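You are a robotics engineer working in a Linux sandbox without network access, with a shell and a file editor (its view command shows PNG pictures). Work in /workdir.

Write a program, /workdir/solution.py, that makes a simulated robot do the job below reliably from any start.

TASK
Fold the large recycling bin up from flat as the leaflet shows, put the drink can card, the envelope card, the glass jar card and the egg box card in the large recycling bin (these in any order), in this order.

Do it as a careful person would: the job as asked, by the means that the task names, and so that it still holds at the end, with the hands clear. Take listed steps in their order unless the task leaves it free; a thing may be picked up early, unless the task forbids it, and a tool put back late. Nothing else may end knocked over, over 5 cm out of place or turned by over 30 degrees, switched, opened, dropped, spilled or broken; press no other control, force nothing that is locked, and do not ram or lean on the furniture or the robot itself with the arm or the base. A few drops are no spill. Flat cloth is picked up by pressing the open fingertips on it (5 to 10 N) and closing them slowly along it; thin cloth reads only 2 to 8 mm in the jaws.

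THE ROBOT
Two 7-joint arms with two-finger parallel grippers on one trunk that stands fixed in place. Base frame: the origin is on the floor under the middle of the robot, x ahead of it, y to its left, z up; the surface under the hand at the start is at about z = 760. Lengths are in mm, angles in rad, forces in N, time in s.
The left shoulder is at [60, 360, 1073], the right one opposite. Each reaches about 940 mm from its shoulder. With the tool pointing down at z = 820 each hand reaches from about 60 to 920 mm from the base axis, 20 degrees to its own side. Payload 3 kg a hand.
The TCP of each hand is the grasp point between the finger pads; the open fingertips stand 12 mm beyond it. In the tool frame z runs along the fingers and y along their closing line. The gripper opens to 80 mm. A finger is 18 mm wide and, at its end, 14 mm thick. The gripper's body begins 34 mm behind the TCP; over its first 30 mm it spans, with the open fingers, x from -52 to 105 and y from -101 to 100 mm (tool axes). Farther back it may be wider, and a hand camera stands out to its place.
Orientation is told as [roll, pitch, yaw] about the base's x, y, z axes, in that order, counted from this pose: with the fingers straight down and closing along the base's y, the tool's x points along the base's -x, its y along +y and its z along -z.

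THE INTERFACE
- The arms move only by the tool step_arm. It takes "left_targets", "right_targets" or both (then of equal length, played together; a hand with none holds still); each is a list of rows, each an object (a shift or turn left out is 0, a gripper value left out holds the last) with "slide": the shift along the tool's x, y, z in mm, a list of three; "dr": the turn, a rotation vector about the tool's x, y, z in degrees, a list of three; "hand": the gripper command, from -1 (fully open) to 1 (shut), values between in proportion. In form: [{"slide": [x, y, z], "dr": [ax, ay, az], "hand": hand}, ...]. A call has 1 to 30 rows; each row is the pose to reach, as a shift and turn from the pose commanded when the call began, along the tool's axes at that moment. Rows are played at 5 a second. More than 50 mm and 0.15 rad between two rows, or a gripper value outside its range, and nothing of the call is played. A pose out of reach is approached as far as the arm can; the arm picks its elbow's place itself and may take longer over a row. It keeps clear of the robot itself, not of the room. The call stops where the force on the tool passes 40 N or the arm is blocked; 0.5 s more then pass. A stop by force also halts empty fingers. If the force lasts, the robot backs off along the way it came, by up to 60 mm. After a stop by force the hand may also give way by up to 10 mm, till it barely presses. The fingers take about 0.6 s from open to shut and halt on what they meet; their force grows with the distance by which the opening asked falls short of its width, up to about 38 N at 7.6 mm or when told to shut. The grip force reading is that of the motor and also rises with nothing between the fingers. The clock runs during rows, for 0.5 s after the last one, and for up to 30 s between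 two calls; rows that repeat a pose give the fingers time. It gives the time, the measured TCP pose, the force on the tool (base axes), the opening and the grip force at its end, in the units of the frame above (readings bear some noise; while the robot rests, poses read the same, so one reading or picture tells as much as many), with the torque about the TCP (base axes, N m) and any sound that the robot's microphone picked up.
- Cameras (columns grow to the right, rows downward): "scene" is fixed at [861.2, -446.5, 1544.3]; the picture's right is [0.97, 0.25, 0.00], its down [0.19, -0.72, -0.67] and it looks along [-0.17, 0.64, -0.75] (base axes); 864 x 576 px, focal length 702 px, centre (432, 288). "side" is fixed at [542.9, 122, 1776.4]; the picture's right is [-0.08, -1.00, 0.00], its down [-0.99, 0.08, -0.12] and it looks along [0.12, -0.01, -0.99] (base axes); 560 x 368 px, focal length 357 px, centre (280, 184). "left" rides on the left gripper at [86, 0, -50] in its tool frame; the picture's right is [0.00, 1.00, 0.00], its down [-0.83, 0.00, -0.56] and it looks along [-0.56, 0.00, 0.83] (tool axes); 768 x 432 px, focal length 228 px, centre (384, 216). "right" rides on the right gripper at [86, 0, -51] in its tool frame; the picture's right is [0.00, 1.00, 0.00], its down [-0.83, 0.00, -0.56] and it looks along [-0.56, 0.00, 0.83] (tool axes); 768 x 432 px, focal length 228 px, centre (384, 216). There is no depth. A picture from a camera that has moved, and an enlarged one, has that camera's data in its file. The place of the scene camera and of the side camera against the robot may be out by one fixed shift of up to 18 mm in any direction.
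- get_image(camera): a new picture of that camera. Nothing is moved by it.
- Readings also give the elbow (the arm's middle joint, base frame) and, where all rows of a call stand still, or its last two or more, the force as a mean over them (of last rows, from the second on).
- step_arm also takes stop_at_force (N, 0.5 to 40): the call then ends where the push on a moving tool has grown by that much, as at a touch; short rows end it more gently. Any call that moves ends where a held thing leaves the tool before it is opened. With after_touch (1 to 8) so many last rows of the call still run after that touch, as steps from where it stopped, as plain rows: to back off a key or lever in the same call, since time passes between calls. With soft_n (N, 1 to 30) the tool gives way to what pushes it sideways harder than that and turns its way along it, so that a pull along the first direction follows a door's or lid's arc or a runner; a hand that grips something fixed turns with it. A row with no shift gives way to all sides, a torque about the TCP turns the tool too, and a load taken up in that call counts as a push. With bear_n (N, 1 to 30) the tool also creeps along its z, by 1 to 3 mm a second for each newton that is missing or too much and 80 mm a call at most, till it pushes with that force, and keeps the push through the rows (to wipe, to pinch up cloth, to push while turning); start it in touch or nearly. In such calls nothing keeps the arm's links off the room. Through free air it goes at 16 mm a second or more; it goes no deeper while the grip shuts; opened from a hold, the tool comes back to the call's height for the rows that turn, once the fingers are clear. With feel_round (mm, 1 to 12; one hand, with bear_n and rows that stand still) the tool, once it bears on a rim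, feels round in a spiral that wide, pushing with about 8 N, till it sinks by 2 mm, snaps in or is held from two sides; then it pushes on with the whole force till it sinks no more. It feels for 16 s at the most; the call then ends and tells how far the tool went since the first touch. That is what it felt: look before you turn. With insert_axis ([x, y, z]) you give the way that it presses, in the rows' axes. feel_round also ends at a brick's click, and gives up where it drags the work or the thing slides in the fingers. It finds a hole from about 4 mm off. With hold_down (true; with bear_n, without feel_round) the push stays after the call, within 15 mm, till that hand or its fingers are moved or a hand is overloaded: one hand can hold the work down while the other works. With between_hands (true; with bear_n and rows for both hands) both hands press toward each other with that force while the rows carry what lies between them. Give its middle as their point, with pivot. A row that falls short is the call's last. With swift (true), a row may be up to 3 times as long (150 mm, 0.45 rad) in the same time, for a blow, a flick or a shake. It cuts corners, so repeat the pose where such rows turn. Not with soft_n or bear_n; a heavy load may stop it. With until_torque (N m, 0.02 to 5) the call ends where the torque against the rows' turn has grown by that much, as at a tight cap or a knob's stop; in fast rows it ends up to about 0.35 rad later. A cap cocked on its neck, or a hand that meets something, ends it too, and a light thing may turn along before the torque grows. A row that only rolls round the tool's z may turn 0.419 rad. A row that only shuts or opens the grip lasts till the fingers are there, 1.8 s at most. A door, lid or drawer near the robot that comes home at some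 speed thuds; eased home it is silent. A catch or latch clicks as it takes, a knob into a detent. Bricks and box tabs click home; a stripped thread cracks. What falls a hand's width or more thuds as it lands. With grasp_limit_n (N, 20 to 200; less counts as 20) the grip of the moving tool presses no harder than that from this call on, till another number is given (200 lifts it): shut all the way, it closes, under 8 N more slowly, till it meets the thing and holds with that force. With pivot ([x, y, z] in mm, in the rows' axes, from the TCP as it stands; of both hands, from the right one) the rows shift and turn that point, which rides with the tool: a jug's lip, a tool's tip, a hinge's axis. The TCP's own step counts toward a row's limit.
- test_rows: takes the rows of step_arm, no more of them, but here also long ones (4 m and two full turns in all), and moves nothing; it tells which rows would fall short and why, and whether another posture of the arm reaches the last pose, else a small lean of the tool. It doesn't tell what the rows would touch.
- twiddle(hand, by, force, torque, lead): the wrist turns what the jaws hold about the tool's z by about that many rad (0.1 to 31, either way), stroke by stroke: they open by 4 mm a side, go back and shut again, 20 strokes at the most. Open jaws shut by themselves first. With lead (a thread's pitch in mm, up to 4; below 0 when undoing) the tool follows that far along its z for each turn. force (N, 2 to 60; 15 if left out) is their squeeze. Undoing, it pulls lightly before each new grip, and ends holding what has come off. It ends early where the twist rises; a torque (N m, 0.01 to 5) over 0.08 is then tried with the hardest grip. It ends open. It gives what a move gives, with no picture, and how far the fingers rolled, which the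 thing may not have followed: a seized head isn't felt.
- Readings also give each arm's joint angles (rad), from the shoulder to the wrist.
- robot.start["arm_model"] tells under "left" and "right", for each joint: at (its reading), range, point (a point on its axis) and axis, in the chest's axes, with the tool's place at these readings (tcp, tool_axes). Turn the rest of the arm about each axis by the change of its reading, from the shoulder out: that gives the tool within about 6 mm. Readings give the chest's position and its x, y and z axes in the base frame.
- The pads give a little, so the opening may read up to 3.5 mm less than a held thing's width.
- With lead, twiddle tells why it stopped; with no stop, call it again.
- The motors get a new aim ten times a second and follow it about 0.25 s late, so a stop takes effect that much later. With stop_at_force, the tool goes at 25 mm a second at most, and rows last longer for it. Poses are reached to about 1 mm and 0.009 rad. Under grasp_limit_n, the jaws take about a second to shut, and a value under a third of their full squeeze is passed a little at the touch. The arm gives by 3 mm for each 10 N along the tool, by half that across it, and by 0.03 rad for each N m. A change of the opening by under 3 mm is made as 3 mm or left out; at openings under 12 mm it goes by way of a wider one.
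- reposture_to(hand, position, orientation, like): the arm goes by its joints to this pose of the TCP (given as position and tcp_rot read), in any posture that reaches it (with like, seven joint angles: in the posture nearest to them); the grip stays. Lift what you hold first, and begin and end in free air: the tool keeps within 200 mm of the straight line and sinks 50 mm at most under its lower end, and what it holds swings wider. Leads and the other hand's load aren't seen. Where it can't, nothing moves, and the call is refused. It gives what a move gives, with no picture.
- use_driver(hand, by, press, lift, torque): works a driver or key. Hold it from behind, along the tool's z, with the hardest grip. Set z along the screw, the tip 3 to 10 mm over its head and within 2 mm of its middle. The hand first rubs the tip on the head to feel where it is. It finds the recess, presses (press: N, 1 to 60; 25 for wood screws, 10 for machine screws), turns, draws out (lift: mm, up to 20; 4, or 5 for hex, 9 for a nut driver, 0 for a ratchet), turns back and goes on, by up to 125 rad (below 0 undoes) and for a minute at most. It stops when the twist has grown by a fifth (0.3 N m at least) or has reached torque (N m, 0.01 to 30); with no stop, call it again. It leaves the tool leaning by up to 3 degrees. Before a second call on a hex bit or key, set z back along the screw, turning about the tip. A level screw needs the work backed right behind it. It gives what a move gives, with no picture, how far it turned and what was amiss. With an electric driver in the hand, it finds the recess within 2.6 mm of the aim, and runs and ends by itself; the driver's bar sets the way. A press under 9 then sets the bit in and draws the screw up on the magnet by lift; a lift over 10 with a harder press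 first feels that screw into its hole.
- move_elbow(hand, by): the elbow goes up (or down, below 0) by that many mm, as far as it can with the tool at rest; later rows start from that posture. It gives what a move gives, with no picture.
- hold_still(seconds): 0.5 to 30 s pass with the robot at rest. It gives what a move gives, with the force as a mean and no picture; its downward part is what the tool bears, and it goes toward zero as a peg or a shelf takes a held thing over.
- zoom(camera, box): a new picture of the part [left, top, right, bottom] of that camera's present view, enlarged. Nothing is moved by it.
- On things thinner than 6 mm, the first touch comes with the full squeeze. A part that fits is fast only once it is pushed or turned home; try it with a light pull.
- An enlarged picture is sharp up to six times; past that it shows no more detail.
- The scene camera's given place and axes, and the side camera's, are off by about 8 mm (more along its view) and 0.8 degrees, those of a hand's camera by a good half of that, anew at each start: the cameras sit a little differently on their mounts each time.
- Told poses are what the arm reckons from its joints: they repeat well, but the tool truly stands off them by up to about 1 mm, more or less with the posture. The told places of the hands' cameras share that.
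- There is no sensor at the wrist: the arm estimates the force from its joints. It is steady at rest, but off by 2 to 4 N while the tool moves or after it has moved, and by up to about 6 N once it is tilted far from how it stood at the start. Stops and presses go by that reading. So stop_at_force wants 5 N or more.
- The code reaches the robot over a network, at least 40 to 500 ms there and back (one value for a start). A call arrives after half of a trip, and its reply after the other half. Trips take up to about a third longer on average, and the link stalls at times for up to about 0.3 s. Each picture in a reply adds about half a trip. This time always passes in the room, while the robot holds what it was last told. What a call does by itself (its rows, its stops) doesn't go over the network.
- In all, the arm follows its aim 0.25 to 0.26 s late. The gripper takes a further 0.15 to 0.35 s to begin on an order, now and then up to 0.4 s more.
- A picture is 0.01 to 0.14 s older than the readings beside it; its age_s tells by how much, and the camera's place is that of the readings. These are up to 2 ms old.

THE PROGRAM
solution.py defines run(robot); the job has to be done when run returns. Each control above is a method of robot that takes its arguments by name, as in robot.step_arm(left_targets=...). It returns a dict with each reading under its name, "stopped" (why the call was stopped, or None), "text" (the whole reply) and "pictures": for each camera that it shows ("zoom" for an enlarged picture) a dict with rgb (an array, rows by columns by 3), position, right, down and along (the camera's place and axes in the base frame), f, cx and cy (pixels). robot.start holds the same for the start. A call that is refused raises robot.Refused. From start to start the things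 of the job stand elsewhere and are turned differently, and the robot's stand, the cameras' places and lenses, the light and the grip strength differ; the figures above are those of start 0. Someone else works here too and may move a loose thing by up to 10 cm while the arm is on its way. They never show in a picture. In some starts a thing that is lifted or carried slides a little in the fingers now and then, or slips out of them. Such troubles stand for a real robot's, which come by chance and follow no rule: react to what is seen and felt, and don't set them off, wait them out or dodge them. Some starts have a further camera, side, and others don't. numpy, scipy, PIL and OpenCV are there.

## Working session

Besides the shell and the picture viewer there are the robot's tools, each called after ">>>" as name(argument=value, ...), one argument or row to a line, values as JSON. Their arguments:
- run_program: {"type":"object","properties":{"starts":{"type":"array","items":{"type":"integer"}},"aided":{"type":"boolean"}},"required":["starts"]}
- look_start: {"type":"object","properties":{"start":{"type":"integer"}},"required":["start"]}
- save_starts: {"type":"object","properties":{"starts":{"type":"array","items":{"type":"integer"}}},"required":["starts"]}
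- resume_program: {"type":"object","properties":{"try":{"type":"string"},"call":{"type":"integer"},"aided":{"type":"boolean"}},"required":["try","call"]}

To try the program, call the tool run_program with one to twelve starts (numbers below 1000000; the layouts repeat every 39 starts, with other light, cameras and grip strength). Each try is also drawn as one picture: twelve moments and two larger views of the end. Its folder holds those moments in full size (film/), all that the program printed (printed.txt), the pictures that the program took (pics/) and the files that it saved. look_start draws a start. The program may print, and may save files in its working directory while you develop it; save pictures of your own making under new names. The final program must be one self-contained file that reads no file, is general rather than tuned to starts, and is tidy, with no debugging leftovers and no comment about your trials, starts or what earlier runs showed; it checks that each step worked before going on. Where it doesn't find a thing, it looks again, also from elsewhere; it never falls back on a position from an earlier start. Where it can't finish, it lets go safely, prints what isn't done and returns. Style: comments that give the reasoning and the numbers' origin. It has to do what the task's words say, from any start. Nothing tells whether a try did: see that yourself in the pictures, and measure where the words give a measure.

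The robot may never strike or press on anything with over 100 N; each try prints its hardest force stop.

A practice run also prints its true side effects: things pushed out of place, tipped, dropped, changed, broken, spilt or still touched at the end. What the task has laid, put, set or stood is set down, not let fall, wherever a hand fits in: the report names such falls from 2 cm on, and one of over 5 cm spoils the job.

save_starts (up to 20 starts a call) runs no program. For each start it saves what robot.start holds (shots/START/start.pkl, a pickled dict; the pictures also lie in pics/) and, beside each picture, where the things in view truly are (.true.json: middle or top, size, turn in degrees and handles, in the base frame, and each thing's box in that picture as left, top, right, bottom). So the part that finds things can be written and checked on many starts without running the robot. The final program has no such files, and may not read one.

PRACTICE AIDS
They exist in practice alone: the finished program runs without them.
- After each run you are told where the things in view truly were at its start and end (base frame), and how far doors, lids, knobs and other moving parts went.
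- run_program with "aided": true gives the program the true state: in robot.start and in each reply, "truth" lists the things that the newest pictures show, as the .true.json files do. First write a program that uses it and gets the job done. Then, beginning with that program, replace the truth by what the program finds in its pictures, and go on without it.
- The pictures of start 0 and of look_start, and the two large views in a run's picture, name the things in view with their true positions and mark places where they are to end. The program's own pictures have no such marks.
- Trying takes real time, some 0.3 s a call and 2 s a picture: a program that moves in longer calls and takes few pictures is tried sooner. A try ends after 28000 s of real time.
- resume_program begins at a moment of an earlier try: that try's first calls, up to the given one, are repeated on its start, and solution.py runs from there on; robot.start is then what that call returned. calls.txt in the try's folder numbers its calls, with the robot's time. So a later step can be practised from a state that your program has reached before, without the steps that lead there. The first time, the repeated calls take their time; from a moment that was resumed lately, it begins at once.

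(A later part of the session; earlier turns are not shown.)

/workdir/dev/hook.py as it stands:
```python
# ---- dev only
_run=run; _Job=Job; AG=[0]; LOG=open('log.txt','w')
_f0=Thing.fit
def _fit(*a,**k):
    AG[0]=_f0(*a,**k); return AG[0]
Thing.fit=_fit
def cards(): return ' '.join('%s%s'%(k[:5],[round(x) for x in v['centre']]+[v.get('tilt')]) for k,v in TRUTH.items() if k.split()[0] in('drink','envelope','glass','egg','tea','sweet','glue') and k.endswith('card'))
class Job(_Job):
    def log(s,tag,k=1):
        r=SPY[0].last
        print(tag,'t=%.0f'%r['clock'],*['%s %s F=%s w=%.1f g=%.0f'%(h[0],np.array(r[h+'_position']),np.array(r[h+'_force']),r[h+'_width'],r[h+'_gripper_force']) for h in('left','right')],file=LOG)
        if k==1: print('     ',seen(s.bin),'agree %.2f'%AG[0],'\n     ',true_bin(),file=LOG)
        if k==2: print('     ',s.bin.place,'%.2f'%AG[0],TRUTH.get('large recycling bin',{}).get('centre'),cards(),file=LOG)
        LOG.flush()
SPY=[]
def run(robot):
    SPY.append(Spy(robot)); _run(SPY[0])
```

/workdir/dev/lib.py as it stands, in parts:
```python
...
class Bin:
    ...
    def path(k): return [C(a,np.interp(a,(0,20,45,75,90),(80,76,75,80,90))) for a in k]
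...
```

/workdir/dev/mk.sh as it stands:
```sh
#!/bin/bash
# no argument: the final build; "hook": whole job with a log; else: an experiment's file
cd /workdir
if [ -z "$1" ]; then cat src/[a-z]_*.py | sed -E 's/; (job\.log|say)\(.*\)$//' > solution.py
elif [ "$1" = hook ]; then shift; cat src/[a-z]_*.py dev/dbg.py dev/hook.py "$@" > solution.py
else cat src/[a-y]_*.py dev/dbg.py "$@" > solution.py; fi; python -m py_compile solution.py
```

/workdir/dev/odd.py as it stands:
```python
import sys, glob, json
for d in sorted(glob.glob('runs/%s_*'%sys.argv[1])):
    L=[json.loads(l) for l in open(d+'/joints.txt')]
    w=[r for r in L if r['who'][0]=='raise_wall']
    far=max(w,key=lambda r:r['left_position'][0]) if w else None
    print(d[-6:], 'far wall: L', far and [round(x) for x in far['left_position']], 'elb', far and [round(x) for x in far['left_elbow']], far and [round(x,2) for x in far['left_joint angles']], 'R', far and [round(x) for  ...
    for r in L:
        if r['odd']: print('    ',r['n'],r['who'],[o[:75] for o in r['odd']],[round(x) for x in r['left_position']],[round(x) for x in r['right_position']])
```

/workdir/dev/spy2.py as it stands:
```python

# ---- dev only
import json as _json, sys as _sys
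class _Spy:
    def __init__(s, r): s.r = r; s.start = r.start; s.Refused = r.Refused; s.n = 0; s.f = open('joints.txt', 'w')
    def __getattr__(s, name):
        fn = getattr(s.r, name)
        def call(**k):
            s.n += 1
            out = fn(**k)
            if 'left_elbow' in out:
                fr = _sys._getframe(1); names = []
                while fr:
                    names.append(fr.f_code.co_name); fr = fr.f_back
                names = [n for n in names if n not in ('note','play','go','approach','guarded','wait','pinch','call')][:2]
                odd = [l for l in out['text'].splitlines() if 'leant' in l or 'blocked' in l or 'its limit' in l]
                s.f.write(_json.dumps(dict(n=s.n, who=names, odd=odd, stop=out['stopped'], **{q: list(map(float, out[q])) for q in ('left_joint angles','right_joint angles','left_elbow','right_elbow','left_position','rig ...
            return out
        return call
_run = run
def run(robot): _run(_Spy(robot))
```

>>> run_program(
  starts=[500131,500095,500114,500121],
  aided=true,
)

```text
start 500131: the program crashed; ended at 0 s after 0 calls; force stops 0; side effects: none; picture: runs/096_start500131/film.png
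truly, at the start (base frame, mm): large recycling bin middle [632.0, 365.0, 761.0], turned -73.0 degrees; drink can card middle [517.0, -154.0, 786.0], turned 22.0 degrees; large recycling bin top [635.0, 366.0, 762.0], turned -73.0 degrees; envelope card middle [602.0, -120.0, 786.0], turned 22.0 degrees; glass jar card middle [517.0, -94.0, 786.0], turned 22.0 degrees; egg box card middle [603.0, -59.0, 786.0], turned 22.0 degrees; large recycling bin right outer wall middle [662.0, 265.0, 761.0], turned to -0.1 degrees (shut 90.0, open 0.0); large recycling bin right front ear middle [585.0, 250.0, 761.0], turned to -0.0 degrees (shut 90.0, open 0.0); large recycling bin front wall middle [556.0, 341.0, 761.0], turned to -0.0 degrees (shut 90.0, open 0.0); large recycling bin right wall top middle [671.0, 235.0, 761.0], turned to 0.0 degrees (shut 90.0, open 0.0); large recycling bin right back ear middle [734.0, 296.0, 761.0], turned to 0.1 degrees (shut 90.0, open 0.0); large recycling bin back wall middle [708.0, 388.0, 761.0], turned to 0.0 degrees (shut 90.0, open 0.0); large recycling bin right inner wall middle [680.0, 206.0, 761.0], turned to 0.0 degrees (shut 90.0, open 0.0); large recycling bin left front ear middle [529.0, 433.0, 761.0], turned to 0.0 degrees (shut 90.0, open 0.0); large recycling bin left outer wall middle [601.0, 465.0, 761.0], turned to -0.0 degrees (shut 90.0, open 0.0); banana peel card middle [795.0, 325.0, 762.0], turned -59.0 degrees
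truly, at the end (base frame, mm): large recycling bin middle [632.0, 365.0, 761.0], turned -73.0 degrees; drink can card middle [517.0, -154.0, 786.0], turned 22.0 degrees; large recycling bin top [635.0, 366.0, 762.0], turned -73.0 degrees; envelope card middle [602.0, -120.0, 786.0], turned 22.0 degrees; glass jar card middle [517.0, -94.0, 786.0], turned 22.0 degrees; egg box card middle [603.0, -59.0, 786.0], turned 22.0 degrees; large recycling bin right outer wall middle [662.0, 265.0, 761.0], turned to -0.1 degrees (shut 90.0, open 0.0); large recycling bin right front ear middle [585.0, 250.0, 761.0], turned to -0.0 degrees (shut 90.0, open 0.0); large recycling bin front wall middle [556.0, 341.0, 761.0], turned to -0.0 degrees (shut 90.0, open 0.0); large recycling bin right wall top middle [671.0, 235.0, 761.0], turned to 0.0 degrees (shut 90.0, open 0.0); large recycling bin right back ear middle [734.0, 296.0, 761.0], turned to 0.1 degrees (shut 90.0, open 0.0); large recycling bin back wall middle [708.0, 388.0, 761.0], turned to 0.0 degrees (shut 90.0, open 0.0); large recycling bin right inner wall middle [680.0, 206.0, 761.0], turned to 0.0 degrees (shut 90.0, open 0.0); large recycling bin left front ear middle [529.0, 433.0, 761.0], turned to 0.0 degrees (shut 90.0, open 0.0); large recycling bin left outer wall middle [601.0, 465.0, 761.0], turned to -0.0 degrees (shut 90.0, open 0.0); banana peel card middle [795.0, 325.0, 762.0], turned -59.0 degrees
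truly, parts that move: large recycling bin right outer wall turns from 90 (shut) to 0 (open) degrees: -0.1 at the start, -0.1 to -0.1 on the way, -0.1 at the end; large recycling bin right front ear turns from 90 (shut) to 0 (open) degrees: -0 at the start, -0 to -0 on the way, -0 at the end; large recycling bin front wall turns from 90 (shut) to 0 (open) degrees: -0 at the start, -0 to -0 on the way, -0 at the end; large recycling bin right wall top turns from 90 (shut) to 0 (open) degrees: 0 at the start, 0 to 0 on the way, 0 at the end; large recycling bin right back ear turns from 90 (shut) to 0 (open) degrees: 0.1 at the start, 0.1 to 0.1 on the way, 0.1 at the end; large recycling bin back wall turns from 90 (shut) to 0 (open) degrees: 0 at the start, 0 to 0 on the way, 0 at the end; large recycling bin right inner wall turns from 90 (shut) to 0 (open) degrees: 0 at the start, 0 to 0 on the way, 0 at the end; large recycling bin left front ear turns from 90 (shut) to 0 (open) degrees: 0 at the start, 0 to 0 on the way, 0 at the end
Traceback (most recent call last):
  File "solution.py", line 1543, in run
    def run(robot): _run(_Spy(robot))
                    ~~~~^^^^^^^^^^^^^
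  File "solution.py", line 1483, in run
    SPY.append(Spy(robot)); _run(SPY[0])
                            ~~~~^^^^^^^^
  File "solution.py", line 1483, in run
    SPY.append(Spy(robot)); _run(SPY[0])
                            ~~~~^^^^^^^^
  File "solution.py", line 1483, in run
    SPY.append(Spy(robot)); _run(SPY[0])
                            ~~~~^^^^^^^^
  File "solution.py", line 1447, in __init__
    s._r=robot; s.start=robot.start; s.Refused=robot.Refused; s.last=robot.start; s._note(robot.start)
                                                                                  ~~~~~~~^^^^^^^^^^^^^
RecursionError: maximum recursion depth exceeded

start 500095: the program crashed; ended at 0 s after 0 calls; force stops 0; side effects: none; picture: runs/096_start500095/film.png
truly, at the start (base frame, mm): large recycling bin middle [573.0, 141.0, 763.0], turned 163.0 degrees; drink can card middle [434.0, -154.0, 786.0], turned -5.0 degrees; large recycling bin top [572.0, 137.0, 764.0], turned 163.0 degrees; envelope card middle [525.0, -162.0, 786.0], turned -5.0 degrees; glass jar card middle [461.0, -101.0, 786.0], turned -5.0 degrees; egg box card middle [553.0, -108.0, 786.0], turned -5.0 degrees; tea bag card middle [480.0, -158.0, 786.0], turned -5.0 degrees; sweet wrapper card middle [571.0, -166.0, 786.0], turned -5.0 degrees; glue tube card middle [507.0, -104.0, 786.0], turned -5.0 degrees; card holder middle [505.0, -132.0, 769.0], turned -5.0 degrees; large recycling bin right outer wall middle [473.0, 172.0, 762.0], turned to 0.2 degrees (shut 90.0, open 0.0); large recycling bin right wall top middle [444.0, 182.0, 761.0], turned to 0.1 degrees (shut 90.0, open 0.0); large recycling bin right back ear middle [458.0, 95.0, 762.0],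 turned to -0.0 degrees (shut 90.0, open 0.0); large recycling bin right front ear middle [505.0, 244.0, 761.0], turned to 0.2 degrees (shut 90.0, open 0.0); large recycling bin back wall middle [549.0, 65.0, 763.0], turned to -0.0 degrees (shut 90.0, open 0.0); large recycling bin right inner wall middle [415.0, 191.0, 761.0], turned to 0.1 degrees (shut 90.0, open 0.0)
truly, at the end (base frame, mm): large recycling bin middle [573.0, 141.0, 763.0], turned 163.0 degrees; drink can card middle [434.0, -154.0, 786.0], turned -5.0 degrees; large recycling bin top [572.0, 137.0, 764.0], turned 163.0 degrees; envelope card middle [525.0, -162.0, 786.0], turned -5.0 degrees; glass jar card middle [461.0, -101.0, 786.0], turned -5.0 degrees; egg box card middle [553.0, -108.0, 786.0], turned -5.0 degrees; tea bag card middle [480.0, -158.0, 786.0], turned -5.0 degrees; sweet wrapper card middle [571.0, -166.0, 786.0], turned -5.0 degrees; glue tube card middle [507.0, -104.0, 786.0], turned -5.0 degrees; card holder middle [505.0, -132.0, 769.0], turned -5.0 degrees; large recycling bin right outer wall middle [473.0, 172.0, 762.0], turned to 0.2 degrees (shut 90.0, open 0.0); large recycling bin right wall top middle [444.0, 182.0, 761.0], turned to 0.1 degrees (shut 90.0, open 0.0); large recycling bin right back ear middle [458.0, 95.0, 762.0], turned to -0.0 degrees (shut 90.0, open 0.0); large recycling bin right front ear middle [505.0, 244.0, 761.0], turned to 0.2 degrees (shut 90.0, open 0.0); large recycling bin back wall middle [549.0, 65.0, 763.0], turned to -0.0 degrees (shut 90.0, open 0.0); large recycling bin right inner wall middle [415.0, 191.0, 761.0], turned to 0.1 degrees (shut 90.0, open 0.0)
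truly, parts that move: large recycling bin right outer wall turns from 90 (shut) to 0 (open) degrees: 0.2 at the start, 0.2 to 0.2 on the way, 0.2 at the end; large recycling bin right wall top turns from 90 (shut) to 0 (open) degrees: 0.1 at the start, 0.1 to 0.1 on the way, 0.1 at the end; large recycling bin right back ear turns from 90 (shut) to 0 (open) degrees: -0 at the start, -0 to -0 on the way, -0 at the end; large recycling bin right front ear turns from 90 (shut) to 0 (open) degrees: 0.2 at the start, 0.2 to 0.2 on the way, 0.2 at the end; large recycling bin back wall turns from 90 (shut) to 0 (open) degrees: -0 at the start, -0 to -0 on the way, -0 at the end; large recycling bin right inner wall turns from 90 (shut) to 0 (open) degrees: 0.1 at the start, 0.1 to 0.1 on the way, 0.1 at the end
Traceback (most recent call last):
  File "solution.py", line 1543, in run
    def run(robot): _run(_Spy(robot))
                    ~~~~^^^^^^^^^^^^^
  File "solution.py", line 1483, in run
    SPY.append(Spy(robot)); _run(SPY[0])
                            ~~~~^^^^^^^^
  File "solution.py", line 1483, in run
    SPY.append(Spy(robot)); _run(SPY[0])
                            ~~~~^^^^^^^^
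  File "solution.py", line 1483, in run
    SPY.append(Spy(robot)); _run(SPY[0])
                            ~~~~^^^^^^^^
  File "solution.py", line 1447, in __init__
    s._r=robot; s.start=robot.start; s.Refused=robot.Refused; s.last=robot.start; s._note(robot.start)
                                                                                  ~~~~~~~^^^^^^^^^^^^^
RecursionError: maximum recursion depth exceeded

start 500114: the program crashed; ended at 0 s after 0 calls; force stops 0; side effects: none; picture: runs/096_start500114/film.png
truly, at the start (base frame, mm): large recycling bin middle [634.0, 206.0, 761.0], turned 89.0 degrees; drink can card middle [639.0, -148.0, 786.0], turned -113.0 degrees; large recycling bin top [630.0, 207.0, 762.0], turned 89.0 degrees; envelope card middle [603.0, -233.0, 786.0], turned -113.0 degrees; glass jar card middle [681.0, -191.0, 786.0], turned -113.0 degrees; egg box card middle [645.0, -276.0, 786.0], turned -113.0 degrees; sweet wrapper card middle [585.0, -275.0, 786.0], turned -113.0 degrees; tea bag card middle [621.0, -190.0, 786.0], turned -113.0 degrees; glue tube card middle [663.0, -233.0, 786.0], turned -113.0 degrees; card holder middle [637.0, -222.0, 769.0], turned -113.0 degrees; large recycling bin back wall middle [554.0, 208.0, 761.0], turned to -0.0 degrees (shut 90.0, open 0.0); large recycling bin right back ear middle [558.0, 304.0, 761.0], turned to -0.0 degrees (shut 90.0, open 0.0); large recycling bin right outer wall middle [637.0, 311.0, 761.0], turned to 0.0 degrees (shut 90.0, open 0.0); large recycling bin left back ear middle [554.0, 113.0, 761.0], turned to 0.0 degrees (shut 90.0, open 0.0); large recycling bin front wall middle [714.0, 204.0, 761.0], turned to -0.0 degrees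 (shut 90.0, open 0.0); large recycling bin right wall top middle [637.0, 342.0, 761.0], turned to -0.0 degrees (shut 90.0, open 0.0)
truly, at the end (base frame, mm): large recycling bin middle [634.0, 206.0, 761.0], turned 89.0 degrees; drink can card middle [639.0, -148.0, 786.0], turned -113.0 degrees; large recycling bin top [630.0, 207.0, 762.0], turned 89.0 degrees; envelope card middle [603.0, -233.0, 786.0], turned -113.0 degrees; glass jar card middle [681.0, -191.0, 786.0], turned -113.0 degrees; egg box card middle [645.0, -276.0, 786.0], turned -113.0 degrees; sweet wrapper card middle [585.0, -275.0, 786.0], turned -113.0 degrees; tea bag card middle [621.0, -190.0, 786.0], turned -113.0 degrees; glue tube card middle [663.0, -233.0, 786.0], turned -113.0 degrees; card holder middle [637.0, -222.0, 769.0], turned -113.0 degrees; large recycling bin back wall middle [554.0, 208.0, 761.0], turned to -0.0 degrees (shut 90.0, open 0.0); large recycling bin right back ear middle [558.0, 304.0, 761.0], turned to -0.0 degrees (shut 90.0, open 0.0); large recycling bin right outer wall middle [637.0, 311.0, 761.0], turned to 0.0 degrees (shut 90.0, open 0.0); large recycling bin left back ear middle [554.0, 113.0, 761.0], turned to 0.0 degrees (shut 90.0, open 0.0); large recycling bin front wall middle [714.0, 204.0, 761.0], turned to -0.0 degrees (shut 90.0, open 0.0); large recycling bin right wall top middle [637.0, 342.0, 761.0], turned to -0.0 degrees (shut 90.0, open 0.0)
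truly, parts that move: large recycling bin back wall turns from 90 (shut) to 0 (open) degrees: -0 at the start, -0 to -0 on the way, -0 at the end; large recycling bin right back ear turns from 90 (shut) to 0 (open) degrees: -0 at the start, -0 to -0 on the way, -0 at the end; large recycling bin right outer wall turns from 90 (shut) to 0 (open) degrees: 0 at the start, 0 to 0 on the way, 0 at the end; large recycling bin left back ear turns from 90 (shut) to 0 (open) degrees: 0 at the start, 0 to 0 on the way, 0 at the end; large recycling bin front wall turns from 90 (shut) to 0 (open) degrees: -0 at the start, -0 to -0 on the way, -0 at the end; large recycling bin right wall top turns from 90 (shut) to 0 (open) degrees: -0 at the start, -0 to -0 on the way, -0 at the end
Traceback (most recent call last):
  File "solution.py", line 1543, in run
    def run(robot): _run(_Spy(robot))
                    ~~~~^^^^^^^^^^^^^
  File "solution.py", line 1483, in run
    SPY.append(Spy(robot)); _run(SPY[0])
                            ~~~~^^^^^^^^
  File "solution.py", line 1483, in run
    SPY.append(Spy(robot)); _run(SPY[0])
                            ~~~~^^^^^^^^
  File "solution.py", line 1483, in run
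    SPY.append(Spy(robot)); _run(SPY[0])
                            ~~~~^^^^^^^^
  File "solution.py", line 1447, in __init__
    s._r=robot; s.start=robot.start; s.Refused=robot.Refused; s.last=robot.start; s._note(robot.start)
                                                                                  ~~~~~~~^^^^^^^^^^^^^
RecursionError: maximum recursion depth exceeded

start 500121: the program crashed; ended at 0 s after 0 calls; force stops 0; side effects: none; picture: runs/096_start500121/film.png
truly, at the start (base frame, mm): large recycling bin middle [519.0, 225.0, 761.0], turned 78.0 degrees; drink can card middle [544.0, -178.0, 786.0], turned 108.0 degrees; large recycling bin top [515.0, 225.0, 762.0], turned 78.0 degrees; envelope card middle [516.0, -90.0, 786.0], turned 108.0 degrees; glass jar card middle [483.0, -173.0, 786.0], turned 108.0 degrees; egg box card middle [455.0, -85.0, 786.0], turned 108.0 degrees; large recycling bin front wall middle [597.0, 208.0, 761.0], turned to -0.0 degrees (shut 90.0, open 0.0); large recycling bin right front ear middle [615.0, 302.0, 761.0], turned to -0.0 degrees (shut 90.0, open 0.0); large recycling bin right outer wall middle [541.0, 327.0, 761.0], turned to 0.0 degrees (shut 90.0, open 0.0); large recycling bin left front ear middle [575.0, 115.0, 761.0], turned to -0.0 degrees (shut 90.0, open 0.0); large recycling bin right wall top middle [547.0, 357.0, 761.0], turned to -0.0 degrees (shut 90.0, open 0.0); large recycling bin left outer wall middle [497.0, 122.0, 761.0], turned to 0.0 degrees (shut 90.0, open 0.0); large recycling bin back wall middle [441.0, 241.0, 761.0], turned to -0.0 degrees (shut 90.0, open 0.0); banana peel card middle [745.0, 225.0, 762.0], turned -59.0 degrees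; large recycling bin right inner wall middle [553.0, 386.0, 761.0], turned to -0.0 degrees (shut 90.0, open 0.0); large recycling bin right back ear middle [463.0, 334.0, 761.0], turned to -0.0 degrees (shut 90.0, open 0.0)
truly, at the end (base frame, mm): large recycling bin middle [519.0, 225.0, 761.0], turned 78.0 degrees; drink can card middle [544.0, -178.0, 786.0], turned 108.0 degrees; large recycling bin top [515.0, 225.0, 762.0], turned 78.0 degrees; envelope card middle [516.0, -90.0, 786.0], turned 108.0 degrees; glass jar card middle [483.0, -173.0, 786.0], turned 108.0 degrees; egg box card middle [455.0, -85.0, 786.0], turned 108.0 degrees; large recycling bin front wall middle [597.0, 208.0, 761.0], turned to -0.0 degrees (shut 90.0, open 0.0); large recycling bin right front ear middle [615.0, 302.0, 761.0], turned to -0.0 degrees (shut 90.0, open 0.0); large recycling bin right outer wall middle [541.0, 327.0, 761.0], turned to 0.0 degrees (shut 90.0, open 0.0); large recycling bin left front ear middle [575.0, 115.0, 761.0], turned to -0.0 degrees (shut 90.0, open 0.0); large recycling bin right wall top middle [547.0, 357.0, 761.0], turned to -0.0 degrees (shut 90.0, open 0.0); large recycling bin left outer wall middle [497.0, 122.0, 761.0], turned to 0.0 degrees (shut 90.0, open 0.0); large recycling bin back wall middle [441.0, 241.0, 761.0], turned to -0.0 degrees (shut 90.0, open 0.0); banana peel card middle [745.0, 225.0, 762.0], turned -59.0 degrees; large recycling bin right inner wall middle [553.0, 386.0, 761.0], turned to -0.0 degrees (shut 90.0, open 0.0); large recycling bin right back ear middle [463.0, 334.0, 761.0], turned to -0.0 degrees (shut 90.0, open 0.0)
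truly, parts that move: large recycling bin front wall turns from 90 (shut) to 0 (open) degrees: -0 at the start, -0 to -0 on the way, -0 at the end; large recycling bin right front ear turns from 90 (shut) to 0 (open) degrees: -0 at the start, -0 to -0 on the way, -0 at the end; large recycling bin right outer wall turns from 90 (shut) to 0 (open) degrees: 0 at the start, 0 to 0 on the way, 0 at the end; large recycling bin left front ear turns from 90 (shut) to 0 (open) degrees: -0 at the start, -0 to -0 on the way, -0 at the end; large recycling bin right wall top turns from 90 (shut) to 0 (open) degrees: -0 at the start, -0 to -0 on the way, -0 at the end; large recycling bin left outer wall turns from 90 (shut) to 0 (open) degrees: 0 at the start, 0 to 0 on the way, 0 at the end; large recycling bin back wall turns from 90 (shut) to 0 (open) degrees: -0 at the start, -0 to -0 on the way, -0 at the end; large recycling bin right inner wall turns from 90 (shut) to 0 (open) degrees: -0 at the start, -0 to -0 on the way, -0 at the end
Traceback (most recent call last):
  File "solution.py", line 1543, in run
    def run(robot): _run(_Spy(robot))
                    ~~~~^^^^^^^^^^^^^
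  File "solution.py", line 1483, in run
    SPY.append(Spy(robot)); _run(SPY[0])
                            ~~~~^^^^^^^^
  File "solution.py", line 1483, in run
    SPY.append(Spy(robot)); _run(SPY[0])
                            ~~~~^^^^^^^^
  File "solution.py", line 1483, in run
    SPY.append(Spy(robot)); _run(SPY[0])
                            ~~~~^^^^^^^^
  File "solution.py", line 1447, in __init__
    s._r=robot; s.start=robot.start; s.Refused=robot.Refused; s.last=robot.start; s._note(robot.start)
                                                                                  ~~~~~~~^^^^^^^^^^^^^
RecursionError: maximum recursion depth exceeded
```

```bash
cd /workdir; sed -i 's/^_run = run/_run2 = run/; s/def run(robot): _run(_Spy/def run(robot): _run2(_Spy/' dev/spy2.py; dev/mk.sh hook dev/sab4.py dev/spy2.py; tail -2 solution.py; grep -n "_n\b\|_n\[" solution.py | head
```

```text
_run2 = run
def run(robot): _run2(_Spy(robot))
497:            elif "bear_n" not in options and np.linalg.norm(self.position - poses[len(rows) - 1][0]) > 10:
683:        hand.play([hand.shifted(0)] * 3 + path, bear_n=5, insert_axis=(-UP @ axes).tolist())
750:        hand.approach(*[hand.shifted(UP, 0)] * 8, grasp_limit_n=20)
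769:            hand.approach(*[hand.shifted(UP, 40)] * 3, hand.shifted(UP * 70, 40), grasp_limit_n=200)
895:              bear_n=25, hold_down=True, insert_axis=(-UP @ axes).tolist())
1064:            hand.play([hand.shifted(0, opening)] * 7, bear_n=18); say("press", opening, frame.local(hand.position), hand.width)
1279:        hand.approach(*[(position, axes, 0)] * 4, grasp_limit_n=200)
1484:LIM=[0]; _n=[0]; _rw=raise_wall
1516:    _n[0]+=1; say('raise',side,begun)
1517:    if _n[0] in (1,3):
```

>>> run_program(
  starts=[500131,500095,500114],
  aided=true,
)

```text
start 500131: the program ran to its end; ended at 199 s after 92 calls; force stops 0; side effects: none; picture: runs/097_start500131/film.png
truly, at the start (base frame, mm): large recycling bin middle [632.0, 365.0, 761.0], turned -73.0 degrees; drink can card middle [517.0, -154.0, 786.0], turned 22.0 degrees; large recycling bin top [635.0, 366.0, 762.0], turned -73.0 degrees; envelope card middle [602.0, -120.0, 786.0], turned 22.0 degrees; glass jar card middle [517.0, -94.0, 786.0], turned 22.0 degrees; egg box card middle [603.0, -59.0, 786.0], turned 22.0 degrees; large recycling bin right outer wall middle [662.0, 265.0, 761.0], turned to -0.1 degrees (shut 90.0, open 0.0); large recycling bin right front ear middle [585.0, 250.0, 761.0], turned to -0.0 degrees (shut 90.0, open 0.0); large recycling bin front wall middle [556.0, 341.0, 761.0], turned to -0.0 degrees (shut 90.0, open 0.0); large recycling bin right wall top middle [671.0, 235.0, 761.0], turned to 0.0 degrees (shut 90.0, open 0.0); large recycling bin right back ear middle [734.0, 296.0, 761.0], turned to 0.1 degrees (shut 90.0, open 0.0); large recycling bin back wall middle [708.0, 388.0, 761.0], turned to 0.0 degrees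 (shut 90.0, open 0.0); large recycling bin right inner wall middle [680.0, 206.0, 761.0], turned to 0.0 degrees (shut 90.0, open 0.0); large recycling bin left front ear middle [529.0, 433.0, 761.0], turned to 0.0 degrees (shut 90.0, open 0.0); large recycling bin left outer wall middle [601.0, 465.0, 761.0], turned to -0.0 degrees (shut 90.0, open 0.0); banana peel card middle [795.0, 325.0, 762.0], turned -59.0 degrees
truly, at the end (base frame, mm): large recycling bin middle [575.0, 233.0, 761.0], turned -89.0 degrees; drink can card middle [517.0, -154.0, 786.0], turned 22.0 degrees; large recycling bin top [579.0, 233.0, 762.0], turned -89.0 degrees; envelope card middle [602.0, -120.0, 786.0], turned 22.0 degrees; glass jar card middle [517.0, -94.0, 786.0], turned 22.0 degrees; egg box card middle [603.0, -59.0, 786.0], turned 22.0 degrees; large recycling bin left front ear middle [516.0, 327.0, 788.0], turned to -19.5 degrees (shut 90.0, open 0.0); large recycling bin left inner wall middle [573.0, 398.0, 762.0], turned to 0.1 degrees (shut 90.0, open 0.0); large recycling bin left wall top middle [573.0, 368.0, 761.0], turned to 0.1 degrees (shut 90.0, open 0.0); large recycling bin left outer wall middle [573.0, 338.0, 761.0], turned to 0.5 degrees (shut 90.0, open 0.0); large recycling bin left back ear middle [606.0, 314.0, 790.0], turned to 71.7 degrees (shut 90.0, open 0.0); large recycling bin front wall middle [525.0, 232.0, 790.0], turned to 92.6 degrees (shut 90.0, open 0.0)
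truly, parts that move: large recycling bin right outer wall turns from 90 (shut) to 0 (open) degrees: -0.1 at the start, -0.7 to 0.1 on the way, 0 at the end; large recycling bin right front ear turns from 90 (shut) to 0 (open) degrees: -0 at the start, -41.3 to 1 on the way, -19.5 at the end; large recycling bin front wall turns from 90 (shut) to 0 (open) degrees: -0 at the start, -0 to 156.7 on the way, 92.6 at the end; large recycling bin right wall top turns from 90 (shut) to 0 (open) degrees: 0 at the start, -1 to 0 on the way, -0.6 at the end; large recycling bin right back ear turns from 90 (shut) to 0 (open) degrees: 0.1 at the start, -34.1 to 1.4 on the way, -15.2 at the end; large recycling bin back wall turns from 90 (shut) to 0 (open) degrees: 0 at the start, 0 to 155.2 on the way, 84.1 at the end; large recycling bin right inner wall turns from 90 (shut) to 0 (open) degrees: 0 at the start, 0 to 1.2 on the way, 0.6 at the end; large recycling bin left front ear turns from 90 (shut) to 0 (open) degrees: 0 at the start, -41.3 to 0.3 on the way, -19.5 at the end
I had to stop: enough.
Not done: the bin isn't folded up, and no card is in it.

start 500095: the program ran to its end; ended at 286 s after 125 calls; force stops 0; side effects: none; picture: runs/097_start500095/film.png
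truly, at the start (base frame, mm): large recycling bin middle [573.0, 141.0, 763.0], turned 163.0 degrees; drink can card middle [434.0, -154.0, 786.0], turned -5.0 degrees; large recycling bin top [572.0, 137.0, 764.0], turned 163.0 degrees; envelope card middle [525.0, -162.0, 786.0], turned -5.0 degrees; glass jar card middle [461.0, -101.0, 786.0], turned -5.0 degrees; egg box card middle [553.0, -108.0, 786.0], turned -5.0 degrees; tea bag card middle [480.0, -158.0, 786.0], turned -5.0 degrees; sweet wrapper card middle [571.0, -166.0, 786.0], turned -5.0 degrees; glue tube card middle [507.0, -104.0, 786.0], turned -5.0 degrees; card holder middle [505.0, -132.0, 769.0], turned -5.0 degrees; large recycling bin right outer wall middle [473.0, 172.0, 762.0], turned to 0.2 degrees (shut 90.0, open 0.0); large recycling bin right wall top middle [444.0, 182.0, 761.0], turned to 0.1 degrees (shut 90.0, open 0.0); large recycling bin right back ear middle [458.0, 95.0, 762.0], turned to -0.0 degrees (shut 90.0, open 0.0); large recycling bin right front ear middle [505.0, 244.0, 761.0], turned to 0.2 degrees (shut 90.0, open 0.0); large recycling bin back wall middle [549.0, 65.0, 763.0], turned to -0.0 degrees (shut 90.0, open 0.0); large recycling bin right inner wall middle [415.0, 191.0, 761.0], turned to 0.1 degrees (shut 90.0, open 0.0)
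truly, at the end (base frame, mm): large recycling bin middle [520.0, 238.0, 761.0], turned 90.0 degrees; drink can card middle [434.0, -154.0, 786.0], turned -5.0 degrees; large recycling bin top [516.0, 238.0, 762.0], turned 90.0 degrees; envelope card middle [525.0, -162.0, 786.0], turned -5.0 degrees; glass jar card middle [461.0, -101.0, 786.0], turned -5.0 degrees; egg box card middle [553.0, -108.0, 786.0], turned -5.0 degrees; large recycling bin right back ear middle [462.0, 332.0, 788.0], turned to -22.3 degrees (shut 90.0, open 0.0); large recycling bin right inner wall middle [520.0, 403.0, 761.0], turned to 0.0 degrees (shut 90.0, open 0.0); large recycling bin right wall top middle [520.0, 373.0, 761.0], turned to 0.1 degrees (shut 90.0, open 0.0); large recycling bin right outer wall middle [520.0, 342.0, 761.0], turned to 0.0 degrees (shut 90.0, open 0.0); large recycling bin right front ear middle [553.0, 319.0, 790.0], turned to 67.8 degrees (shut 90.0, open 0.0); large recycling bin back wall middle [470.0, 238.0, 790.0], turned to 93.6 degrees (shut 90.0, open 0.0); large recycling bin front wall middle [573.0, 237.0, 789.0], turned to 84.6 degrees (shut 90.0, open 0.0)
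truly, parts that move: large recycling bin right outer wall turns from 90 (shut) to 0 (open) degrees: 0.2 at the start, 0 to 0.4 on the way, 0 at the end; large recycling bin right wall top turns from 90 (shut) to 0 (open) degrees: 0.1 at the start, -0.1 to 0.1 on the way, 0.1 at the end; large recycling bin right back ear turns from 90 (shut) to 0 (open) degrees: -0 at the start, -45.6 to 0.2 on the way, -22.3 at the end; large recycling bin right front ear turns from 90 (shut) to 0 (open) degrees: 0.2 at the start, -41.5 to 132.6 on the way, 67.8 at the end; large recycling bin back wall turns from 90 (shut) to 0 (open) degrees: -0 at the start, -0 to 157.8 on the way, 93.6 at the end; large recycling bin right inner wall turns from 90 (shut) to 0 (open) degrees: 0.1 at the start, -0.1 to 0.1 on the way, 0 at the end; large recycling bin front wall turns from 90 (shut) to 0 (open) degrees: 0 at the start, 0 to 156.9 on the way, 84.6 at the end; large recycling bin left back ear turns from 90 (shut) to 0 (open) degrees: 0 at the start, -45.6 to 4 on the way, -22.3 at the end
I had to stop: enough.
Not done: the bin isn't folded up, and no card is in it.

start 500114: the program ran to its end; ended at 170 s after 80 calls; force stops 0; side effects: none; picture: runs/097_start500114/film.png
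truly, at the start (base frame, mm): large recycling bin middle [634.0, 206.0, 761.0], turned 89.0 degrees; drink can card middle [639.0, -148.0, 786.0], turned -113.0 degrees; large recycling bin top [630.0, 207.0, 762.0], turned 89.0 degrees; envelope card middle [603.0, -233.0, 786.0], turned -113.0 degrees; glass jar card middle [681.0, -191.0, 786.0], turned -113.0 degrees; egg box card middle [645.0, -276.0, 786.0], turned -113.0 degrees; sweet wrapper card middle [585.0, -275.0, 786.0], turned -113.0 degrees; tea bag card middle [621.0, -190.0, 786.0], turned -113.0 degrees; glue tube card middle [663.0, -233.0, 786.0], turned -113.0 degrees; card holder middle [637.0, -222.0, 769.0], turned -113.0 degrees; large recycling bin back wall middle [554.0, 208.0, 761.0], turned to -0.0 degrees (shut 90.0, open 0.0); large recycling bin right back ear middle [558.0, 304.0, 761.0], turned to -0.0 degrees (shut 90.0, open 0.0); large recycling bin right outer wall middle [637.0, 311.0, 761.0], turned to 0.0 degrees (shut 90.0, open 0.0); large recycling bin left back ear middle [554.0, 113.0, 761.0], turned to 0.0 degrees (shut 90.0, open 0.0); large recycling bin front wall middle [714.0, 204.0, 761.0], turned to -0.0 degrees (shut 90.0, open 0.0); large recycling bin right wall top middle [637.0, 342.0, 761.0], turned to -0.0 degrees (shut 90.0, open 0.0)
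truly, at the end (base frame, mm): large recycling bin middle [572.0, 205.0, 761.0], turned 88.0 degrees; drink can card middle [639.0, -148.0, 786.0], turned -113.0 degrees; large recycling bin top [568.0, 205.0, 762.0], turned 88.0 degrees; envelope card middle [603.0, -233.0, 786.0], turned -113.0 degrees; glass jar card middle [681.0, -191.0, 786.0], turned -113.0 degrees; egg box card middle [645.0, -276.0, 786.0], turned -113.0 degrees; large recycling bin right back ear middle [517.0, 301.0, 788.0], turned to -24.4 degrees (shut 90.0, open 0.0); large recycling bin right inner wall middle [578.0, 370.0, 761.0], turned to 0.1 degrees (shut 90.0, open 0.0); large recycling bin right wall top middle [577.0, 340.0, 761.0], turned to 0.2 degrees (shut 90.0, open 0.0); large recycling bin right outer wall middle [576.0, 309.0, 761.0], turned to 0.0 degrees (shut 90.0, open 0.0); sweet wrapper card middle [585.0, -275.0, 786.0], turned -113.0 degrees; large recycling bin right front ear middle [609.0, 285.0, 790.0], turned to 68.0 degrees (shut 90.0, open 0.0); large recycling bin back wall middle [522.0, 207.0, 790.0], turned to 93.8 degrees (shut 90.0, open 0.0)
truly, parts that move: large recycling bin back wall turns from 90 (shut) to 0 (open) degrees: -0 at the start, -0 to 158.8 on the way, 93.8 at the end; large recycling bin right back ear turns from 90 (shut) to 0 (open) degrees: -0 at the start, -49.5 to 0.1 on the way, -24.4 at the end; large recycling bin right outer wall turns from 90 (shut) to 0 (open) degrees: 0 at the start, 0 to 0.1 on the way, 0 at the end; large recycling bin left back ear turns from 90 (shut) to 0 (open) degrees: 0 at the start, -49.5 to 0.2 on the way, -24.4 at the end; large recycling bin front wall turns from 90 (shut) to 0 (open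) degrees: -0 at the start, -0 to 154.8 on the way, 82.7 at the end; large recycling bin right wall top turns from 90 (shut) to 0 (open) degrees: -0 at the start, -0 to 0.2 on the way, 0.2 at the end; large recycling bin right inner wall turns from 90 (shut) to 0 (open) degrees: -0 at the start, -0 to 0.1 on the way, 0.1 at the end; large recycling bin left outer wall turns from 90 (shut) to 0 (open) degrees: 0 at the start, -0.4 to 0 on the way, -0 at the end
I had to stop: enough.
Not done: the bin isn't folded up, and no card is in it.
```

```bash
cd /workdir; for d in runs/097_*; do echo $d; grep -A2 -E "^(raise|weak|wall|held)" $d/log.txt | cut -c1-210 | grep -v "^--"; done; python3 dev/odd.py 097
```

```text
runs/097_start500095
held t=163 l [514.3 348.6 909.7] F=[-0.9  1.8  0.7] w=80.0 g=0 r [519.4  86.1 774.3] F=[-5.2 -3.6 23.3] w=75.8 g=0
      x=517.3 y=239.7 yaw=90.7 agree 0.94 
      true [517.0, 238.0, 761.0] 91.0 0 
raise 1 0.0
weak 145
wall+ t=180 l [516.  350.  910.2] F=[-1.7  0.7  0.9] w=80.0 g=0 r [521.1  87.4 774.5] F=[-0.6 -3.1 25.3] w=75.7 g=0
      x=523.3 y=240.0 yaw=89.2 wall+=75.7 ear++=-13.0 ear-+=-13.0 agree 0.76 
      true [523.0, 238.0, 761.0] 89.0 0 bw=76
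raise 1 75.73458733753769
wall+ t=207 l [524.9 349.1 910. ] F=[0.8 1.  0.8] w=80.0 g=0 r [521.2  87.5 774.5] F=[ 0.1 -0.7 25.6] w=75.8 g=0
      x=524.0 y=239.7 yaw=89.0 wall+=94.2 ear++=-13.0 ear-+=-13.0 agree 0.79 
      true [523.0, 238.0, 761.0] 89.0 0 bw=94 lbe=-22 rbe=-22
raise -1 0.0
weak 100
wall- t=223 l [524.9 349.5 909.8] F=[-1.1 -1.1 -0.2] w=80.0 g=0 r [520.5  87.8 774.6] F=[-1.8 -1.6 25.2] w=75.7 g=0
      x=520.0 y=240.3 yaw=90.0 wall+=94.3 ear++=-13.0 ear-+=-13.0 wall-=47.9 ear+-=-13.0 ear--=-13.0 agree 0.66 
      true [520.0, 239.0, 761.0] 90.0 0 lbe=-22 rbe=-22
raise -1 47.88075238783254
wall- t=248 l [520.2 349.8 910.3] F=[-0.2  0.1  1.2] w=80.0 g=0 r [520.4  87.8 774.6] F=[-1.6 -1.3 25.4] w=75.7 g=0
      x=520.5 y=240.2 yaw=90.0 wall+=94.0 ear++=-13.0 ear-+=-13.0 wall-=93.5 ear+-=-13.0 ear--=-13.0 agree 0.63 
      true [520.0, 239.0, 761.0] 90.0 0 lbe=-22 lfe=-20 rbe=-22 rfe=-20
runs/097_start500114
held t=62 l [574.9 314.3 909. ] F=[ 0.9 -0.4  0.3] w=79.7 g=0 r [565.5  52.5 774.5] F=[-8.5 -4.6 24.5] w=76.4 g=0
      x=570.0 y=205.2 yaw=88.2 agree 0.96 
      true [570.0, 206.0, 761.0] 88.0 0 
raise 1 0.0
weak 88
wall+ t=75 l [573.8 314.4 910.3] F=[ 0.9 -1.   0.4] w=79.9 g=0 r [567.4  53.1 774.5] F=[-1.2 -1.  22.9] w=76.4 g=0
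      x=575.4 y=205.6 yaw=87.1 wall+=40.5 ear++=-13.0 ear-+=-13.0 agree 0.86 
      true [575.0, 206.0, 761.0] 87.0 0 bw=42
raise 1 40.53831102824133
wall+ t=100 l [581.6 315.7 910.6] F=[ 1.  -0.8  1. ] w=79.7 g=0 r [567.7  53.2 774.5] F=[-2.  -2.9 26.2] w=76.4 g=0
      x=576.4 y=205.6 yaw=86.9 wall+=94.2 ear++=-13.0 ear-+=-13.0 agree 0.78 
      true [576.0, 206.0, 761.0] 87.0 0 bw=94 lbe=-24 rbe=-24
raise -1 0.0
weak 115
wall- t=114 l [581.5 315.5 909.1] F=[ 0.6 -0.3  1.7] w=79.4 g=0 r [567.3  54.1 774.5] F=[-1.6 -1.6 25.2] w=76.4 g=0
      x=572.3 y=206.3 yaw=88.0 wall+=94.4 ear++=-13.0 ear-+=-13.0 wall-=56.1 ear+-=-13.0 ear--=-13.0 agree 0.66 
      true [572.0, 206.0, 761.0] 88.0 0 lbe=-24 rbe=-24
raise -1 56.073900886986124
wall- t=137 l [575.9 316.1 910.5] F=[-0.5 -0.7 -0.1] w=79.4 g=0 r [567.3  54.1 774.5] F=[-2.9 -2.3 23.9] w=76.4 g=0
      x=572.5 y=205.8 yaw=88.1 wall+=94.3 ear++=-13.0 ear-+=-13.0 wall-=92.2 ear+-=-13.0 ear--=-13.0 agree 0.69 
      true [572.0, 206.0, 761.0] 88.0 0 lbe=-24 lfe=-14 rbe=-24 rfe=-14
runs/097_start500131
held t=89 l [570.2 341.9 910.1] F=[-0.2  0.8  0.9] w=79.6 g=0 r [575.8  80.  773.8] F=[-5.2 -3.7 23.1] w=76.3 g=0
      x=572.9 y=232.1 yaw=91.0 agree 0.96 
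      true [572.0, 233.0, 761.0] -89.0 0 
raise 1 0.0
weak 88
wall+ t=102 l [571.  340.6 909.3] F=[-1.   0.3  0.2] w=80.0 g=0 r [578.3  80.4 773.8] F=[ 1.3 -0.9 23.4] w=76.3 g=1
      x=578.9 y=233.3 yaw=90.1 wall+=38.2 ear++=-13.0 ear-+=-13.0 agree 0.83 
      true [578.0, 233.0, 761.0] -90.0 0 
raise 1 38.17048490314355
wall+ t=127 l [578.1 343.6 910.2] F=[-0.2 -1.4 -0.2] w=80.0 g=0 r [578.6  80.5 773.8] F=[-0.1 -2.1 27.3] w=76.3 g=0
      x=580.4 y=233.5 yaw=89.7 wall+=92.5 ear++=-13.0 ear-+=-13.0 agree 0.80 
      true [579.0, 233.0, 761.0] -90.0 0 lfe=-20 rfe=-20
raise -1 0.0
weak 115
wall- t=141 l [581.6 343.9 910.2] F=[-0.4 -2.7 -0.4] w=79.6 g=0 r [577.9  81.  773.8] F=[-1.4 -2.7 25. ] w=76.3 g=0
      x=575.2 y=234.0 yaw=90.8 wall+=93.1 ear++=-13.0 ear-+=-13.0 wall-=54.6 ear+-=-13.0 ear--=-13.0 agree 0.67 
      true [575.0, 234.0, 761.0] -89.0 0 lfe=-20 rfe=-20
raise -1 54.55614028999843
wall- t=164 l [573.6 344.1 909. ] F=[ 0.7 -1.  -0.2] w=80.0 g=0 r [578.   81.1 773.8] F=[-0.7 -1.6 24.1] w=76.3 g=0
      x=575.3 y=234.4 yaw=90.9 wall+=93.0 ear++=-13.0 ear-+=-13.0 wall-=91.8 ear+-=-13.0 ear--=-13.0 agree 0.72 
      true [575.0, 234.0, 761.0] -89.0 0 lbe=-15 lfe=-20 rbe=-15 rfe=-20
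500095 far wall: L None elb None None R None
500114 far wall: L None elb None None R None
500131 far wall: L None elb None None R None
```

```bash
cd /workdir; cat > dev/odd.py <<'E'
import sys, glob, json, os
for d in sorted(glob.glob('runs/%s_*'%sys.argv[1])):
    if not os.path.exists(d+'/joints.txt'): continue
    L=[json.loads(l) for l in open(d+'/joints.txt')]
    w=[r for r in L if 'raise_wall' in r['who'] and r['left_position'][2]<830]
    far=max(w,key=lambda r:r['left_position'][0]) if w else None
    if far: print(d[-6:], 'far wall: L', [round(x) for x in far['left_position']], 'elb', [round(x) for x in far['left_elbow']], [round(x,2) for x in far['left_joint angles']], 'j5 max %.2f'%max(r['left_joint angles'][4] for r in w), 'j7 %.2f..%.2f'%(min(r['left_joint angles'][6] for r in L),max(r['left_joint angles'][6] for r in L)))
    for r in L:
        if r['odd']: print('    ',r['n'],r['who'],[o[:75] for o in r['odd']],[round(x) for x in r['left_position']],[round(x) for x in r['right_position']])
E
python3 dev/odd.py 097; python3 - <<'E'
import json
L=[json.loads(l) for l in open('/workdir/runs/097_start500095/joints.txt')]
for r in L:
    if r['n']>76: print(r['n'],r['who'],[round(x) for x in r['left_position']],[round(x) for x in r['left_elbow']],[round(x,2) for x in r['left_joint angles']])
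E
```

```text
500095 far wall: L [598, 236, 817] elb [280, 404, 1310] [-0.4, 0.53, 0.59, 2.2, -0.6, 0.52, -0.93] j5 max -0.48 j7 -2.42..1.03
500114 far wall: L [632, 199, 817] elb [304, 399, 1286] [-0.35, 0.64, 0.62, 2.04, -0.65, 0.61, -0.89] j5 max -0.56 j7 -2.40..1.06
500131 far wall: L [636, 230, 818] elb [301, 416, 1287] [-0.43, 0.64, 0.64, 2.05, -0.68, 0.61, -0.88] j5 max -0.59 j7 -2.71..1.09
77 ['<lambda>', 'spread_elbow'] [512, 469, 910] [146, 394, 1386] [-1.15, 0.05, 0.91, 2.51, -0.07, 0.61, -1.74]
78 ['<lambda>', 'hold_flap_down'] [512, 468, 910] [146, 394, 1386] [-1.15, 0.05, 0.91, 2.51, -0.07, 0.61, -1.74]
79 ['<lambda>', 'touch_down'] [512, 469, 910] [146, 394, 1386] [-1.15, 0.05, 0.91, 2.51, -0.07, 0.61, -1.74]
80 ['<lambda>', 'hold_flap_down'] [512, 468, 910] [146, 394, 1386] [-1.15, 0.05, 0.91, 2.51, -0.07, 0.61, -1.74]
81 ['<lambda>', 'locate'] [514, 349, 910] [144, 360, 1389] [-0.98, 0.01, 1.01, 2.54, -0.02, 0.6, -1.52]
83 ['<lambda>', 'weak_wall'] [389, 233, 776] [231, 395, 1349] [-0.48, 0.34, 0.63, 2.74, -0.9, 0.25, -0.55]
84 ['<lambda>', 'touch_down'] [389, 233, 773] [235, 395, 1346] [-0.46, 0.35, 0.61, 2.74, -0.93, 0.24, -0.52]
85 ['<lambda>', 'weak_wall'] [492, 235, 802] [248, 417, 1334] [-0.58, 0.44, 0.75, 2.49, -0.69, 0.45, -0.79]
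86 ['<lambda>', 'weak_wall'] [492, 235, 802] [248, 417, 1334] [-0.59, 0.44, 0.75, 2.49, -0.69, 0.45, -0.79]
87 ['<lambda>', 'weak_wall'] [428, 234, 863] [124, 310, 1389] [-1.02, -0.08, 1.39, 2.74, 0.2, 0.46, -1.38]
88 ['<lambda>', 'locate'] [516, 350, 910] [145, 365, 1388] [-1.15, 0.02, 1.17, 2.54, -0.03, 0.6, -1.52]
90 ['<lambda>', 'raise_wall'] [395, 236, 863] [80, 268, 1386] [-0.79, -0.24, 1.26, 2.81, 0.53, 0.49, -1.6]
91 ['<lambda>', 'raise_wall'] [482, 236, 813] [229, 386, 1351] [-0.45, 0.33, 0.64, 2.54, -0.48, 0.41, -0.96]
92 ['<lambda>', 'raise_wall'] [503, 235, 794] [254, 391, 1334] [-0.38, 0.41, 0.56, 2.46, -0.56, 0.41, -0.92]
93 ['<lambda>', 'raise_wall'] [504, 235, 792] [256, 391, 1332] [-0.38, 0.42, 0.56, 2.46, -0.57, 0.41, -0.92]
94 ['<lambda>', 'raise_wall'] [434, 236, 862] [138, 334, 1389] [-0.62, -0.0, 0.94, 2.72, 0.02, 0.46, -1.28]
95 ['<lambda>', 'locate'] [525, 349, 910] [152, 368, 1386] [-0.74, 0.04, 0.76, 2.51, -0.05, 0.61, -1.52]
97 ['<lambda>', 'weak_wall'] [652, 232, 777] [324, 401, 1261] [-0.3, 0.73, 0.5, 1.97, -0.64, 0.56, -0.96]
98 ['<lambda>', 'touch_down'] [652, 232, 773] [326, 401, 1258] [-0.3, 0.74, 0.5, 1.97, -0.64, 0.56, -0.95]
99 ['<lambda>', 'weak_wall'] [582, 234, 818] [272, 398, 1318] [-0.39, 0.5, 0.58, 2.25, -0.58, 0.5, -0.94]
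100 ['<lambda>', 'weak_wall'] [582, 234, 818] [272, 398, 1318] [-0.39, 0.5, 0.58, 2.25, -0.58, 0.5, -0.94]
101 ['<lambda>', 'weak_wall'] [614, 233, 863] [262, 397, 1327] [-0.43, 0.46, 0.64, 2.16, -0.48, 0.63, -1.03]
102 ['<lambda>', 'locate'] [525, 350, 910] [152, 368, 1386] [-0.79, 0.04, 0.8, 2.51, -0.04, 0.6, -1.53]
104 ['<lambda>', 'raise_wall'] [649, 235, 862] [284, 404, 1307] [-0.41, 0.55, 0.64, 2.02, -0.53, 0.7, -1.01]
105 ['<lambda>', 'raise_wall'] [598, 236, 817] [280, 404, 1310] [-0.4, 0.53, 0.59, 2.2, -0.6, 0.52, -0.93]
106 ['<lambda>', 'raise_wall'] [542, 235, 796] [268, 396, 1322] [-0.37, 0.47, 0.54, 2.37, -0.67, 0.4, -0.83]
107 ['<lambda>', 'raise_wall'] [540, 235, 793] [270, 396, 1320] [-0.37, 0.48, 0.53, 2.37, -0.68, 0.39, -0.83]
108 ['<lambda>', 'raise_wall'] [609, 236, 862] [260, 399, 1328] [-0.45, 0.45, 0.66, 2.18, -0.49, 0.62, -1.01]
109 ['<lambda>', 'locate'] [520, 350, 910] [148, 364, 1387] [-0.81, 0.03, 0.82, 2.52, -0.04, 0.6, -1.52]
111 ['<lambda>', 'crease_ear'] [578, 349, 794] [266, 446, 1311] [-0.59, 0.53, 0.55, 2.28, -0.6, 0.48, -1.13]
112 ['<lambda>', 'crease_ear'] [574, 348, 794] [264, 445, 1313] [-0.59, 0.52, 0.55, 2.3, -0.61, 0.47, -1.11]
113 ['<lambda>', 'crease_ear'] [543, 297, 794] [255, 361, 1335] [-0.08, 0.39, 0.18, 2.42, -0.21, 0.34, 0.78]
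114 ['<lambda>', 'crease_ear'] [549, 289, 794] [257, 351, 1333] [-0.01, 0.4, 0.13, 2.4, -0.13, 0.35, 1.03]
115 ['<lambda>', 'crease_ear'] [538, 320, 854] [207, 377, 1364] [-0.33, 0.22, 0.39, 2.47, -0.19, 0.47, 0.05]
116 ['<lambda>', 'let_go'] [539, 320, 854] [207, 377, 1364] [-0.33, 0.22, 0.39, 2.46, -0.19, 0.47, 0.05]
117 ['<lambda>', 'let_go'] [539, 320, 853] [207, 377, 1364] [-0.33, 0.22, 0.39, 2.46, -0.19, 0.47, 0.05]
118 ['<lambda>', 'locate'] [520, 350, 910] [148, 362, 1387] [-0.51, 0.02, 0.53, 2.52, -0.02, 0.61, -1.54]
120 ['<lambda>', 'let_go'] [520, 350, 910] [148, 361, 1388] [-0.51, 0.02, 0.53, 2.52, -0.02, 0.61, -1.54]
121 ['<lambda>', 'let_go'] [521, 350, 1000] [90, 327, 1397] [-0.55, -0.19, 0.56, 2.45, 0.13, 0.86, -1.65]
122 ['<lambda>', 'let_go'] [521, 350, 1000] [90, 327, 1397] [-0.55, -0.19, 0.56, 2.45, 0.13, 0.86, -1.65]
123 ['<lambda>', 'let_go'] [521, 350, 1000] [90, 327, 1397] [-0.54, -0.19, 0.56, 2.45, 0.13, 0.86, -1.65]
124 ['<lambda>', 'park'] [521, 350, 1000] [90, 327, 1397] [-0.54, -0.19, 0.56, 2.45, 0.13, 0.86, -1.65]
125 ['<lambda>', 'park'] [370, 520, 1039] [5, 238, 1371] [-0.9, -0.65, 0.41, 2.72, 0.29, 1.04, -0.71]
```

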